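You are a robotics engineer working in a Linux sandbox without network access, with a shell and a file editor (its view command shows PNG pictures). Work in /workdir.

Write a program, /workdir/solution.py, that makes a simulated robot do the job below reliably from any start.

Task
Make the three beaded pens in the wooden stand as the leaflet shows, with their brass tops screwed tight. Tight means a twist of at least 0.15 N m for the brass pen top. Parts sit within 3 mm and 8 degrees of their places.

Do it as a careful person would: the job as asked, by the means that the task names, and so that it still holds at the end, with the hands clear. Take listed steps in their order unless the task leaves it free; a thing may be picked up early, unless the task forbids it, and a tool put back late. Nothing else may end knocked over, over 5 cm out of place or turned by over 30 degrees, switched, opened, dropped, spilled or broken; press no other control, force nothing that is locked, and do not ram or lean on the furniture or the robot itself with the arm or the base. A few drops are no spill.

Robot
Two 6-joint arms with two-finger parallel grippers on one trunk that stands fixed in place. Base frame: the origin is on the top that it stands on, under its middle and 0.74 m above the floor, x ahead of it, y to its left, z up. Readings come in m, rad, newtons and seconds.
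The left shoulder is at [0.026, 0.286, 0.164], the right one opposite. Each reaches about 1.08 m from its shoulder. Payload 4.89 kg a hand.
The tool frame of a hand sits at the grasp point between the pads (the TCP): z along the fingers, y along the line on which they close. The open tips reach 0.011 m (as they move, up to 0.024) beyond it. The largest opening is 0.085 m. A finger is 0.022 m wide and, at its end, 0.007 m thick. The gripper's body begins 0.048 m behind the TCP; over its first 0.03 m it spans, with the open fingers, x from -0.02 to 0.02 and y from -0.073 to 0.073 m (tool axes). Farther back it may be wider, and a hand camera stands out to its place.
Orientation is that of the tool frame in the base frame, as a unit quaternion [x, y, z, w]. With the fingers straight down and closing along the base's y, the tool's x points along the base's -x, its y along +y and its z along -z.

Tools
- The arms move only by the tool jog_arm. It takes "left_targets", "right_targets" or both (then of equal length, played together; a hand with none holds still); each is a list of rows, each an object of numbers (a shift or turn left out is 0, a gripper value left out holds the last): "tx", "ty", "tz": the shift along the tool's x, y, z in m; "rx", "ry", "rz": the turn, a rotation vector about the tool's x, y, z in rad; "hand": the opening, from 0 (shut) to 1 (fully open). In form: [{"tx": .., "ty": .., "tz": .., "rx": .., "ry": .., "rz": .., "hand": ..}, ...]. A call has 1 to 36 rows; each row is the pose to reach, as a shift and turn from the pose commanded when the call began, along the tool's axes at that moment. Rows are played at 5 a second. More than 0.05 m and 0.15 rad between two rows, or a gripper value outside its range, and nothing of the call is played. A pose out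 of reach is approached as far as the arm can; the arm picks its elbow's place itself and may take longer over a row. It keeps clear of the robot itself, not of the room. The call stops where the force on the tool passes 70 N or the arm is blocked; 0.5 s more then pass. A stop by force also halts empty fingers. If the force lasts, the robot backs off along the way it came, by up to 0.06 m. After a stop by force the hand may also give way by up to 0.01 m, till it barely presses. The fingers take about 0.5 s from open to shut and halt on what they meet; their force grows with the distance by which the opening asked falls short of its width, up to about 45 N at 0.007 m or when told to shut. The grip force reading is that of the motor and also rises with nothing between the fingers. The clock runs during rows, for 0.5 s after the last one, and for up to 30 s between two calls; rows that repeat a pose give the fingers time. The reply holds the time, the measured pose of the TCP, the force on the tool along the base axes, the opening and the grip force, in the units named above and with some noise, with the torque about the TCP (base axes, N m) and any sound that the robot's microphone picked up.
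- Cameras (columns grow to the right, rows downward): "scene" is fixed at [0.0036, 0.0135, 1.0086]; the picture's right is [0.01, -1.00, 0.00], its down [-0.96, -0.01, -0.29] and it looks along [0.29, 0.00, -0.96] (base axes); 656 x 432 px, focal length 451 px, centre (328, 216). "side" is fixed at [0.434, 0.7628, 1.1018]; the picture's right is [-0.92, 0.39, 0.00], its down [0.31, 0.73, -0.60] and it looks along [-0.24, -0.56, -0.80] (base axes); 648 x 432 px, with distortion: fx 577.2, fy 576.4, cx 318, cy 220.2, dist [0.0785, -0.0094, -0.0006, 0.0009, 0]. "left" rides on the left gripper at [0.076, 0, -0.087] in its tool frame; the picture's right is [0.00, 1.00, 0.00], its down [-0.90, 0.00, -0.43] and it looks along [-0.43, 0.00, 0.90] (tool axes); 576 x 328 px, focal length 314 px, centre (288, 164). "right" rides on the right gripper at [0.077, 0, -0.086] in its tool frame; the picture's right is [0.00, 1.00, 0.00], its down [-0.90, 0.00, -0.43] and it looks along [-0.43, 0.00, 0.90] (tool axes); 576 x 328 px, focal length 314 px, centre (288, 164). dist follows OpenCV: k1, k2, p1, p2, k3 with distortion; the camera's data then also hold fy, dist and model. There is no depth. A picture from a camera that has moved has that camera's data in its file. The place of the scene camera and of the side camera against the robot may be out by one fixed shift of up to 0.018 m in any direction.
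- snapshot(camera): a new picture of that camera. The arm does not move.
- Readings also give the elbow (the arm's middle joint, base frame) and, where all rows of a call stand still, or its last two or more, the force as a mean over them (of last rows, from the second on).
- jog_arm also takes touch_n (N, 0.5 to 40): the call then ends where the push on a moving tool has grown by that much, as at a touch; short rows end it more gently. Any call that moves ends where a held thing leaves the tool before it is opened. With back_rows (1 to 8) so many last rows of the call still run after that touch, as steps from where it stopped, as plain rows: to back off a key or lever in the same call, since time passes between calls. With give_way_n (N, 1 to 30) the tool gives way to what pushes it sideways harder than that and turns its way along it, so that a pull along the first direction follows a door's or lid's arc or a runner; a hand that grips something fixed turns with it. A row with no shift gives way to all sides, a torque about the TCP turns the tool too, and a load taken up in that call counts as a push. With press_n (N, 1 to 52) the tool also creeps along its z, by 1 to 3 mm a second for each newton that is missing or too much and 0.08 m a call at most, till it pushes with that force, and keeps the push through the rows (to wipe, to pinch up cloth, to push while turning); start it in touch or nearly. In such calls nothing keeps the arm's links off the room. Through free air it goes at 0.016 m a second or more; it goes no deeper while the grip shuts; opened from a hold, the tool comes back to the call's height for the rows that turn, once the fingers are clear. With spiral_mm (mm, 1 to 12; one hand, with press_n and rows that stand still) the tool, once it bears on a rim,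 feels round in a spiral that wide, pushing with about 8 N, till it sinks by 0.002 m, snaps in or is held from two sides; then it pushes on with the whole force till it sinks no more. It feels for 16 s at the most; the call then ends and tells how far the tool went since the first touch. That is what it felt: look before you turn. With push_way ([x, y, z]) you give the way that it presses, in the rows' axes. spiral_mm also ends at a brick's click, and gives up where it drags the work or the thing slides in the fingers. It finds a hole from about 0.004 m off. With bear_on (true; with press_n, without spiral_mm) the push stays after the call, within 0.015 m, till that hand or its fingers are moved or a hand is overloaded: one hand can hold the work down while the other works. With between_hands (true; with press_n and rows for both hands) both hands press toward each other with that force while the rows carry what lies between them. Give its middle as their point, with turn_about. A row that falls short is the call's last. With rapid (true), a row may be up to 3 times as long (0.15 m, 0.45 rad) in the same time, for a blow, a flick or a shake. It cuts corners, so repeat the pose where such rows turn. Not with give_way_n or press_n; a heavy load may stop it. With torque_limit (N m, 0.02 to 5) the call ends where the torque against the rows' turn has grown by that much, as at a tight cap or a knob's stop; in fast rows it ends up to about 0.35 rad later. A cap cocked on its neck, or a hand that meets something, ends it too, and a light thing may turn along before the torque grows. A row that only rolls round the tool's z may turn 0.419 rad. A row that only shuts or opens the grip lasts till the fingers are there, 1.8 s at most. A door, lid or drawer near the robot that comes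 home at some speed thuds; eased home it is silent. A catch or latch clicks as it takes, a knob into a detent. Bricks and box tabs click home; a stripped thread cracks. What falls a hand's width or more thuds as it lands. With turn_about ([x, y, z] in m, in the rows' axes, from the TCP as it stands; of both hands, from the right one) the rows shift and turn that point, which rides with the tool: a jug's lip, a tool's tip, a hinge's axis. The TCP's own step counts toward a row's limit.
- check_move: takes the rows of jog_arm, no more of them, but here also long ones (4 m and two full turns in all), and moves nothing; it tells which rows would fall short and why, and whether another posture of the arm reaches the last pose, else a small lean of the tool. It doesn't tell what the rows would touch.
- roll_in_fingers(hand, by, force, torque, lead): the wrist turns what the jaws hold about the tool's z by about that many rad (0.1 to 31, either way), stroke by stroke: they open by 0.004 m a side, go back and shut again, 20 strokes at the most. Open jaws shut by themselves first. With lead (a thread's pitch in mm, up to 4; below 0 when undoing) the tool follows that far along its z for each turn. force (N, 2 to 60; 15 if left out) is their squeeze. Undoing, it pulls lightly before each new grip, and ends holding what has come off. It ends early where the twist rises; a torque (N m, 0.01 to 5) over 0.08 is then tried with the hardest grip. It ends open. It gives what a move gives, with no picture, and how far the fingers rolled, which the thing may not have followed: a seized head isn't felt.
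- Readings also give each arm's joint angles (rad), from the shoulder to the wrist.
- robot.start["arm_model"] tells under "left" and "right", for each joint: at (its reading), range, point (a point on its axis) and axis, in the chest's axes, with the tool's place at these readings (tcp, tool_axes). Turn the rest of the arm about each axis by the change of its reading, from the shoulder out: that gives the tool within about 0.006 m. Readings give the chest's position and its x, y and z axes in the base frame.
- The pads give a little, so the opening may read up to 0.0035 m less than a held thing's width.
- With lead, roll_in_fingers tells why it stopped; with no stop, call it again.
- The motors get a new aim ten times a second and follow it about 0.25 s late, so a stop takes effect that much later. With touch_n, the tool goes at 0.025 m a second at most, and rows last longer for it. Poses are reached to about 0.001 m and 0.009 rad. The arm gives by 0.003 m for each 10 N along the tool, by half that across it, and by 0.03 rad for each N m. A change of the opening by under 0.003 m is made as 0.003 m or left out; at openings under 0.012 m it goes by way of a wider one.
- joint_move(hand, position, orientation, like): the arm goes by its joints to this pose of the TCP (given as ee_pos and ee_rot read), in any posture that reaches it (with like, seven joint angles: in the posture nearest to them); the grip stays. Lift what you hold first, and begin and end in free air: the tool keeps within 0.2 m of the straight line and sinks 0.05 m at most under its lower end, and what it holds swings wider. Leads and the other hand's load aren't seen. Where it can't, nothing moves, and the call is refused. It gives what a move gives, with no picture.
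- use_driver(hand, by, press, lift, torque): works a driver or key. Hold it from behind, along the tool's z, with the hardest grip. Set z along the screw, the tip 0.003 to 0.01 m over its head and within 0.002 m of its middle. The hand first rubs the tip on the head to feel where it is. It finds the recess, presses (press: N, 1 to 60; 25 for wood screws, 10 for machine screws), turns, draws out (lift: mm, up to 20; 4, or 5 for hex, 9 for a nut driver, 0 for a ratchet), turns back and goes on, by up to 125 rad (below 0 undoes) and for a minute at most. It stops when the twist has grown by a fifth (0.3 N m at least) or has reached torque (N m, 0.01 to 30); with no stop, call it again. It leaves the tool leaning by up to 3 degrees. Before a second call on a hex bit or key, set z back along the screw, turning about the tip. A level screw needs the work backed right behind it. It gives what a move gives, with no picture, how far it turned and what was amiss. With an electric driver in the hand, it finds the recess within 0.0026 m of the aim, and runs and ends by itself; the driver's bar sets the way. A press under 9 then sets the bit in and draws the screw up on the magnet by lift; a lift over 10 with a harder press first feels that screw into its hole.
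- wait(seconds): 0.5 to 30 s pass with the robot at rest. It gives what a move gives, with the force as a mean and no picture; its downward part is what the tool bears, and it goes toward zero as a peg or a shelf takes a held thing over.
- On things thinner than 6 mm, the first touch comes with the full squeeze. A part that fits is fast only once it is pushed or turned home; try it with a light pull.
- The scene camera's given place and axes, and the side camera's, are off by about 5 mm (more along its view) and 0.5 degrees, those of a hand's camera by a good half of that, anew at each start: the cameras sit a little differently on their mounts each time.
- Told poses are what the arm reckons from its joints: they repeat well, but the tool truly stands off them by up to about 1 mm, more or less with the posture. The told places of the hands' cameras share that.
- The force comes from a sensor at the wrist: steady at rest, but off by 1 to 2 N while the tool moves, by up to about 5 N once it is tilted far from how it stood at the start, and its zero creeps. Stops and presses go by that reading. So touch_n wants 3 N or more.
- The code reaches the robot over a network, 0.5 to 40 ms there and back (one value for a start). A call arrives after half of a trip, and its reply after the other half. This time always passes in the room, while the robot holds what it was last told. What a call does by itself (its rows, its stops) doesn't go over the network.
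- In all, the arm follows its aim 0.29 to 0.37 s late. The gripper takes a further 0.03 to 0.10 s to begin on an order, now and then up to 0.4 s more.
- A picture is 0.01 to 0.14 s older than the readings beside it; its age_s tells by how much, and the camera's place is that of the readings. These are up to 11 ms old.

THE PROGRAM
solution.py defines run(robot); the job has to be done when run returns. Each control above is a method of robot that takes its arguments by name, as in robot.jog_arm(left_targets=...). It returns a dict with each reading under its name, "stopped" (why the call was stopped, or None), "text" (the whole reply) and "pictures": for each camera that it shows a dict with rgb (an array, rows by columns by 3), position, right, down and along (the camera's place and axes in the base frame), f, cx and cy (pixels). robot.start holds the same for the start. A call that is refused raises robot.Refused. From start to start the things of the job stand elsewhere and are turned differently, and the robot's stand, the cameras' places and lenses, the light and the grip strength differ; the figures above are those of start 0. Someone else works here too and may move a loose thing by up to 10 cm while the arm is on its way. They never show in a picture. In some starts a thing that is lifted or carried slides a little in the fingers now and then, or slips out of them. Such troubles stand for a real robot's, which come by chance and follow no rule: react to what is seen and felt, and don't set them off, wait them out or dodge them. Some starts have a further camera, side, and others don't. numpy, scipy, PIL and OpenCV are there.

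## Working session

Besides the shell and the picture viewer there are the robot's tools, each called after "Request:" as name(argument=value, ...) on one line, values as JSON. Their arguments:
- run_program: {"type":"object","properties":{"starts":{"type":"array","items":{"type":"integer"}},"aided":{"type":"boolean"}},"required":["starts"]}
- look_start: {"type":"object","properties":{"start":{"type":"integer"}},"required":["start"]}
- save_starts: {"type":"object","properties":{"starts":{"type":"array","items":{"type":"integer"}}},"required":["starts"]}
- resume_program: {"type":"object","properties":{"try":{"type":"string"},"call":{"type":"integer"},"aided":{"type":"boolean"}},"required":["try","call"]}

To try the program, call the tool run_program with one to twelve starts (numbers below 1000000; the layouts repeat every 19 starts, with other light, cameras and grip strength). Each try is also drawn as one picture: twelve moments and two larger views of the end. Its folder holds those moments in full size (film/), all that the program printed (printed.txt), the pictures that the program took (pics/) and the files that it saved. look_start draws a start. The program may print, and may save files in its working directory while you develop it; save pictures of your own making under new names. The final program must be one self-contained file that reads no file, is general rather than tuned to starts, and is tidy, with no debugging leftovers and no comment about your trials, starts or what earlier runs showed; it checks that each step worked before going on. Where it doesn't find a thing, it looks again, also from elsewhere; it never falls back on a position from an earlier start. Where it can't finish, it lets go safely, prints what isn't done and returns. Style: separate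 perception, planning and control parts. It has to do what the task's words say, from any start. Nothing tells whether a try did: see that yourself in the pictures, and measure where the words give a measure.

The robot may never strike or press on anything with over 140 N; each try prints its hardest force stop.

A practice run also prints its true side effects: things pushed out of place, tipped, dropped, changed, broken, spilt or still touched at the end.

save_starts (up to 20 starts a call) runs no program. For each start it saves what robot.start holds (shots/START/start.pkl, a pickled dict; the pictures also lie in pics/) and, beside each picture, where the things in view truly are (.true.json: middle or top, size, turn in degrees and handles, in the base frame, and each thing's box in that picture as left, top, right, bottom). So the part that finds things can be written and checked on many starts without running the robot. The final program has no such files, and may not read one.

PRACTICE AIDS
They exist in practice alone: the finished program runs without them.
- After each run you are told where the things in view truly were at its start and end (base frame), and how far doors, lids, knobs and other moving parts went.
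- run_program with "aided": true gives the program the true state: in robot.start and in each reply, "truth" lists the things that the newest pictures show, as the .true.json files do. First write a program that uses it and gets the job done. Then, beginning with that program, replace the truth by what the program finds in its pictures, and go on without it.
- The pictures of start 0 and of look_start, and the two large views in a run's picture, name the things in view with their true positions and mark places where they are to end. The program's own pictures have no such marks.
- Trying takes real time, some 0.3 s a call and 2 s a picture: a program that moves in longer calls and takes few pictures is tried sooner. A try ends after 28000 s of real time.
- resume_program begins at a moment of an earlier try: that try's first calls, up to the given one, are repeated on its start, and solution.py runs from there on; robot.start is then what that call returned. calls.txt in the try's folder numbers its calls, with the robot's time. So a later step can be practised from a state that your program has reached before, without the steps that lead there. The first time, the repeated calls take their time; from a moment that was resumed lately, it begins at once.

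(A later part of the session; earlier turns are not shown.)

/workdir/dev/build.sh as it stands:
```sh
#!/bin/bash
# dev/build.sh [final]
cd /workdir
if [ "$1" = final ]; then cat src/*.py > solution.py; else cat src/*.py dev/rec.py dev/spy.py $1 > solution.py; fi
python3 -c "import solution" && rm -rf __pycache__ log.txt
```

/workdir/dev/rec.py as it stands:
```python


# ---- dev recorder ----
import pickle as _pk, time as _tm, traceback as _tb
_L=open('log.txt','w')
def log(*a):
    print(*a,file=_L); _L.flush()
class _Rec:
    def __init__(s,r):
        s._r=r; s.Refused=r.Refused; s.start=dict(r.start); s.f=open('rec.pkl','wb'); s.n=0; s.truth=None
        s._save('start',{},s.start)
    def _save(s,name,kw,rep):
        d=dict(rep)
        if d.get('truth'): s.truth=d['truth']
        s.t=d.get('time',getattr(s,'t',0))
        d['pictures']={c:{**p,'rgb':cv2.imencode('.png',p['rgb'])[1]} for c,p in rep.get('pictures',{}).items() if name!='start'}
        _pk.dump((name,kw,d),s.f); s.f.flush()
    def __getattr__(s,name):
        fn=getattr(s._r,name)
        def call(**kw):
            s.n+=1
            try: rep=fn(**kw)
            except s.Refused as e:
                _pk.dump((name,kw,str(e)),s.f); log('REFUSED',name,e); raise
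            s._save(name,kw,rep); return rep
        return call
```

```bash
cd /workdir; cat src/d_lens.py src/e_survey.py
```

```text
# =============================================================================
# Perception: calibrating a hand camera
# =============================================================================

# Straight edges of an open finger in mm from the middle of its pad's end: from, to, toward the lighter side.
FINGER_EDGES = (
    ((7, 0, 0), (-6, 0, 0), (0, -1, 0)),
    ((-11, 0, -6), (-11, 0, -24), (0, -1, 0)),
    ((11, 1.43, -6), (11, 1.43, -36), (0, 1, 0)),
    ((11, 6.56, -22), (11, 6.56, -36), (0, -1, 0)),
    ((11, 2.5, -37.45), (11, 5.5, -37.45), (0, 0, 1)))


def told_lens(shot):
    axes = np.column_stack([shot.picture[name] for name in ("right", "down", "along")])
    camera = Pose(np.array(shot.picture["position"]), Rotation.from_matrix(axes).as_matrix())
    return Lens(shot.hand.inverse().carry(camera))


def finger_trace(view, shade, pose):
    points, normals = [], []
    for side, (a, b, out) in itertools.product((1, -1), FINGER_EDGES):
        edge = (np.linspace(a, b, 6) / 1000 + [0, view.opening / 2, tip_reach(view.opening)]) * [1, side, 1]
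        uv, beside = (view.project(pose.to_base(edge + np.multiply(out, [k, k * side, k]))) for k in (0, 1e-4))
        normal = unit(uv[-1] - uv[0])[::-1] * [1, -1]
        points.append(edge)
        normals += [normal * np.sign((beside - uv)[0] @ normal)] * len(edge)
    return Trace(view, np.vstack(points), np.array(normals), shade, masked=False)


def calibrate(shots):
    """The true lens, from the open fingers and the table in some shots taken from high up."""
    told = told_lens(shots[0])
    views = [View(Shot(shot.picture, ORIGIN, MAX_OPENING), told) for shot in shots]
    greys = [cv2.GaussianBlur(view.rgb.mean(-1), (0, 0), 0.7) + 1 for view in views]
    shades = [np.clip(2 - 2 * grey / cv2.dilate(grey, np.ones((7, 7))), 0, 1) for grey in greys]

    def traces(pose):
        return [finger_trace(view, shade, pose) for view, shade in zip(views, shades)]

    starts = itertools.product((-0.004, 0.0, 0.004), repeat=3)
    best = max((fit_outlines(traces, ORIGIN.moved(start), freedom([0.003] * 3), (8, 4, 2)) for start in starts),
               key=lambda fit: fit.support)
    best = fit_outlines(traces, best.pose, freedom([0.003] * 3, [0.008] * 3), (2, 2, 2))
    if best.support < 0.5:
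        raise Trouble("a hand camera does not show its fingers")
    pixels = np.vstack([view.rgb[:190:2, 150:426:2].reshape(-1, 3) for view in views])
    hues = hue_of(pixels[(pixels.max(1) < 250) & (pixels[:, 1] > 70)])
    cast = np.array([-0.03, -0.05])
    for width in (0.2, 0.1, 0.05):
        cast = np.median(hues[np.abs(hues - cast).max(1) < width], axis=0)
    return Lens(best.pose.inverse().carry(told.mount), cast)


# =============================================================================
# Perception: finding things on the table
# =============================================================================

CELL = 0.002
GRID = np.stack(np.meshgrid(np.arange(-0.22, 0.72, CELL), np.arange(-0.66, 0.68, CELL), [0.0],
                            indexing="ij"), -1)[:, :, 0]


def from_above(view, image, height):
    """The image laid on the table's grid at a height, and where the view sees that grid."""
    uv = view.project(GRID + np.multiply.outer(height, UP))
    return sample(image, uv), sample(view.free, uv) > 0.99


def merged(views, image_of, height):
    """The mean over the views of an image laid on the grid, and where any of them sees it."""
    total = weight = 0
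    for view in views:
        values, seen = from_above(view, image_of(view), height)
        seen &= from_above(view, view.rgb.min(-1), height)[0] < 250
        total, weight = total + values * seen, weight + seen
    return (total / np.maximum(weight, 1)).astype(np.float32), (weight > 0).astype(np.float32)


def mean_under(kernel, values, seen):
    """The mean of what is seen under a kernel, and the share of the kernel that is seen."""
    kernel = (kernel / kernel.sum()).astype(np.float32)
    total, share = (cv2.filter2D(np.float32(a), -1, kernel, borderType=cv2.BORDER_CONSTANT)
                    for a in (values * seen, seen))
    return total / np.maximum(share, 0.01), share


def best_placing(values, seen, zones, yaws):
    """The pose on the table at which the map is highest in the first of two zones and lowest in the other.

    zones(x, y) marks the two in the thing's own axes. Returns the pose and the contrast.
    """
    values, seen = values[::2, ::2], seen[::2, ::2]
    spots = np.stack(np.meshgrid(*[np.arange(-64, 65) * 2 * CELL] * 2, [0.0], indexing="ij"), -1)[:, :, 0]
    best = (ORIGIN, -np.inf)
    for yaw in yaws:
        local = spots @ turn_z(yaw)
        (inner, a), (outer, b) = (mean_under(zone, values, seen) for zone in zones(local[..., 0], local[..., 1]))
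        contrast = (inner - outer) * np.sqrt(np.clip(2 * np.minimum(a, b), 0, 1))
        if contrast.max() > best[1]:
            best = (Pose(GRID[::2, ::2].reshape(-1, 3)[contrast.argmax()], turn_z(yaw)), contrast.max())
    return best


def rectangle_zones(half):
    def zones(x, y):
        beyond = np.maximum(np.abs(x) - half[0], np.abs(y) - half[1])
        return (beyond < 0) & (beyond > -0.04), (beyond > 0) & (beyond < 0.016)
    return zones


def slab_traces(views, half, colour):
    """What to look for of a box of one colour that lies on the table."""
    insides = [view.likeness(colour) for view in views]
    body = corners(half) + half[2] * UP
    return lambda pose: [Trace(view, *silhouette(view, pose, body, 6.0), inside)
                         for view, inside in zip(views, insides)]


def either_way(pose):
    return pose, Pose(pose.p, pose.R @ turn_z(np.pi))


def nearer_way(pose, before):
    return min(either_way(pose), key=lambda way: length(turn_between(way.R, before.R)))


def leaflet_body(pose):
    return pose.carry(LEAFLET_SHEET).to_base(corners(LEAFLET_HALF))


def find_leaflet(views):
    """The pose of the middle of the leaflet's lower edge, with x pointing behind it; or None."""
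    def zones(x, y):
        sheet = (x > 0) & (x < 0.024) & (np.abs(y) < LEAFLET_HALF[1])
        return sheet, (x > -0.016) & (x < 0.024) & (np.abs(y) < LEAFLET_HALF[1] + 0.04) & ~sheet

    def not_table(view):
        return 1 - view.likeness("table")

    pose, contrast = best_placing(*merged(views, not_table, 0.007), zones, np.radians(np.arange(-30, 31, 2)))
    if contrast < 0.25:
        return None
    body, insides = leaflet_body(ORIGIN), [not_table(view) for view in views]

    def traces(pose):
        return [Trace(view, *silhouette(view, pose, body, 6.0), inside) for view, inside in zip(views, insides)]

    return fit_outlines(traces, pose, freedom([0.01, 0.02, 0], [0, 0, 0.03]), (16, 8, 4, 3)).pose


def fit_board(views, guess):
    return fit_outlines(slab_traces(views, BOARD_HALF, "board"), guess,
                        freedom([0.005, 0.005, 0], [0, 0, 0.08]), (12, 8, 4, 3, 2))


def find_boards(views):
    values, seen = merged(views, lambda view: view.likeness("board"), 2 * BOARD_HALF[2])
    boards = []
    for _ in range(2):
        pose, contrast = best_placing(values, seen, rectangle_zones(BOARD_HALF), np.radians(np.arange(-90, 90, 5)))
        if contrast > 0.4:
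            boards.append(fit_board(views, pose).pose)
            values[(np.abs(pose.to_local(GRID)) < BOARD_HALF + 0.004).all(-1)] = 0
    return boards


def fit_stand(views, guess):
    """The stand's pose from its rings and its outline."""
    box = slab_traces(views, STAND_HALF - [0.0005, 0.0005, 0], "walnut")
    not_wood = [1 - view.likeness("walnut") for view in views]

    def traces(pose):
        return box(pose) + [Trace(view, *silhouette(view, pose, circle(RING_RADIUS, 0) + socket, 2.0), inside)
                            for view, inside in zip(views, not_wood) for socket in SOCKETS]

    return fit_outlines(traces, guess, freedom([0.005, 0.005, 0], [0, 0, 0.04]), (10, 5, 3, 2))


def find_stand(views, before):
    """The stand's pose, with its brass plate toward -y; or None. before is its last known pose, if any."""
    values, seen = merged(views, lambda view: view.likeness("walnut"), 2 * STAND_HALF[2])
    pose, contrast = best_placing(values, seen, rectangle_zones(STAND_HALF), np.radians(np.arange(0, 180, 4)))
    fit = fit_stand(views, pose)
    strip = PLATE + np.outer(np.linspace(-0.026, 0.026, 14), [1, 0, 0])

    def plate_seen(pose):
        spots = pose.to_base(strip)
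        wood = np.concatenate([sample(view.likeness("walnut"), view.project(spots))[view.shows(spots)]
                               for view in views])
        return 1 - wood.mean() if len(wood) else 0.5

    if contrast < 0.3 or fit.support < 0.35:
        return None
    if before is not None:
        return nearer_way(fit.pose, before)
    ways = sorted(either_way(fit.pose), key=plate_seen)
    return ways[1] if plate_seen(ways[1]) - plate_seen(ways[0]) > 0.25 else None


def disc_kernel(inner, outer):
    steps = np.arange(-int(outer / CELL), int(outer / CELL) + 1) * CELL
    radius = np.hypot(*np.meshgrid(steps, steps))
    return (radius >= inner) & (radius <= outer)


def peaks(score, height, least=0.12, count=6):
    """The highest tops of a map over the grid, as (score, upright pose at that height)."""
    places = GRID + np.multiply.outer(height, UP)
    cells = np.argwhere((score == ndimage.maximum_filter(score, 11)) & (score > least))
    found = [(float(score[tuple(cell)]), upright_at(places[tuple(cell)])) for cell in cells]
    return likeliest_first(found)[:count]


def likeliest_first(leads):
    return sorted(leads, key=lambda lead: -lead[0])


def agreed(scores, seen):
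    """The views' mean score, with the worst of three or more left out, since a thing may hide the place."""
    scores, seen = np.array(scores), np.array(seen)
    count = seen.sum(0)
    worst = np.where(count > 2, np.where(seen, scores, 1).min(0), 0)
    return ((scores * seen).sum(0) - worst) / (count - (count > 2) + 0.25)


def spot_parts(views, kind, floor):
    """Likely poses of a loose bead or top, taken to be upright, as (score, pose); floor is a height map."""
    radius, height = kind.shape.radius, floor * 1.3 + kind.shape.half
    scores, seen = [], []
    for view in views:
        values, visible = from_above(view, view.likeness(kind.colour), height)
        inner, share = mean_under(disc_kernel(0.4 * radius, 0.95 * radius), values, visible)
        outer, _ = mean_under(disc_kernel(1.25 * radius, 1.25 * radius + 0.005), values, visible)
        scores.append(inner - 1.3 * outer)
        seen.append(share > 0.7)
    return peaks(agreed(scores, seen), height)


def spot_standing_pens(views, kind):
    """Likely poses of an upright pen, as (score, pose)."""
    scores, seen = [], []
    for view in views:
        likeness = view.likeness(kind.colour)
        levels, visible = zip(*(from_above(view, likeness, z) for z in np.linspace(0.045, 0.085, 5)))
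        along = np.float32(np.sort(levels, 0)[:3].mean(0))
        scores.append(cv2.blur(along, (3, 3)) - mean_under(disc_kernel(0.009, 0.012), along, np.ones_like(along))[0])
        seen.append(np.all(visible, 0))
    return peaks(agreed(scores, seen), SEATED_PEN_HEIGHT)


def in_holders(leads, board):
    """The leads to standing pens that stand in the holders of a board with this pose."""
    holders = board.to_base(PEN_HOLDERS)
    return [(score, pose) for score, pose in leads if np.linalg.norm((holders - pose.p)[:, :2], axis=1).min() < 0.012]


def spot_lying_pens(views, kind):
    """The likeliest pose of a pen that lies, in a list of (score, pose); its ends may be the other way round."""
    def zones(x, y):
        along = np.abs(x) < 0.034
        return along & (np.abs(y) < 0.0045), along & (np.abs(y) > 0.012) & (np.abs(y) < 0.022)

    leads = []
    for height in (0.006, 0.016, 0.028):
        values, seen = merged(views, lambda view: view.likeness(kind.colour), height)
        pose, contrast = best_placing(values, seen, zones, np.radians(np.arange(0, 180, 6)))
        if contrast > 0.2:
            leads.append((float(contrast), Pose(pose.p + height * UP, leaning(pose.R[:, 0]))))
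    return likeliest_first(leads)[:1]
```

```bash
cd /workdir; wc -l solution.py; head -60 solution.py; python -c "import ast;ast.parse(open('solution.py').read());print('ok')"; ls
```

```text
2713 solution.py
"""Make three beaded pens in the wooden stand and screw their brass tops tight.

The file has four parts: the kit and some geometry, perception (pictures to
poses), planning (poses to clear arm paths) and control (paths to robot calls,
and the steps of the job with their checks). Lengths are in m, angles in rad,
and poses are in the base frame unless a name says otherwise.
"""
import collections
import contextlib
import copy
import functools
import itertools
from dataclasses import dataclass, field
from typing import NamedTuple

import cv2
import numpy as np
from scipy import ndimage
from scipy.spatial.transform import Rotation

# =============================================================================
# Geometry
# =============================================================================

UP = np.array([0.0, 0.0, 1.0])
FINGERS_DOWN = np.diag([-1.0, 1.0, -1.0])
HANDS = ("left", "right")


class Trouble(Exception):
    """A step did not work out; the message says which."""


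class NoWay(Trouble):
    """An arm cannot get to where it should go; it has not moved."""


class Pose(NamedTuple):
    p: np.ndarray
    R: np.ndarray

    def moved(self, shift):
        return Pose(self.p + shift, self.R)

    def at_height(self, z):
        return Pose(np.array([self.p[0], self.p[1], z]), self.R)

    def to_base(self, local):
        return self.p + np.asarray(local) @ self.R.T

    def to_local(self, point):
        return (np.asarray(point) - self.p) @ self.R

    def carry(self, local):
        """The pose in the base frame of what has the pose local in this frame."""
        return Pose(self.to_base(local.p), self.R @ local.R)

    def inverse(self):
        return Pose(-self.p @ self.R, self.R.T)

ok
dev
pics
runs
shots
solution.py
src
start0
tmp
```

```bash
cd /workdir; cp solution.py tmp/sol_before.py; dev/build.sh final; cmp solution.py tmp/sol_before.py && echo same; diff -rq src tmp/src_034; grep -n "open(\|pickle\|log(" solution.py | head; tail -40 solution.py
```

```text
same
244:    return np.log((rgb[..., [0, 2]] + 6.0) / (rgb[..., 1:2] + 6.0))
788:    shades = np.log(sample(view.rgb, view.project(pose.to_base(strips))).sum(-1) + 30)
    def work(self):
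        failures, setback = collections.Counter(), False
        self.crew.rise()
        while steps := self.steps_left():
            words, index, action = steps[0]
            try:
                if not self.crew.scene.boards:
                    self.crew.survey(wide=failures[words] > 1)
                elif setback:
                    self.regroup(index, failures[words])
                else:
                    action(index)
                    self.done[index].add(action)
                setback = False
            except Trouble:
                failures[words] += 1
                setback = True
                if failures[words] >= self.TRIES:
                    raise

    def finish(self):
        """Put down what is still held, and take the hands away."""
        for hand in sorted(HANDS, key=lambda hand: -self.crew.rig.pose(hand).p[2]):
            self.crew.back_off(hand)
        for hand in HANDS:
            if self.crew.rig.held[hand]:
                self.picker.set_down(hand)
        for hand in HANDS:
            self.crew.park(hand)


def run(robot):
    job = Job(robot)
    for part in (job.work, job.finish):
        try:
            part()
        except Trouble as trouble:
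            print(f"Gave up: {trouble}.")
    if steps := job.steps_left():
        print("Not done:", "; ".join(words for words, *_ in steps) + ".")
```

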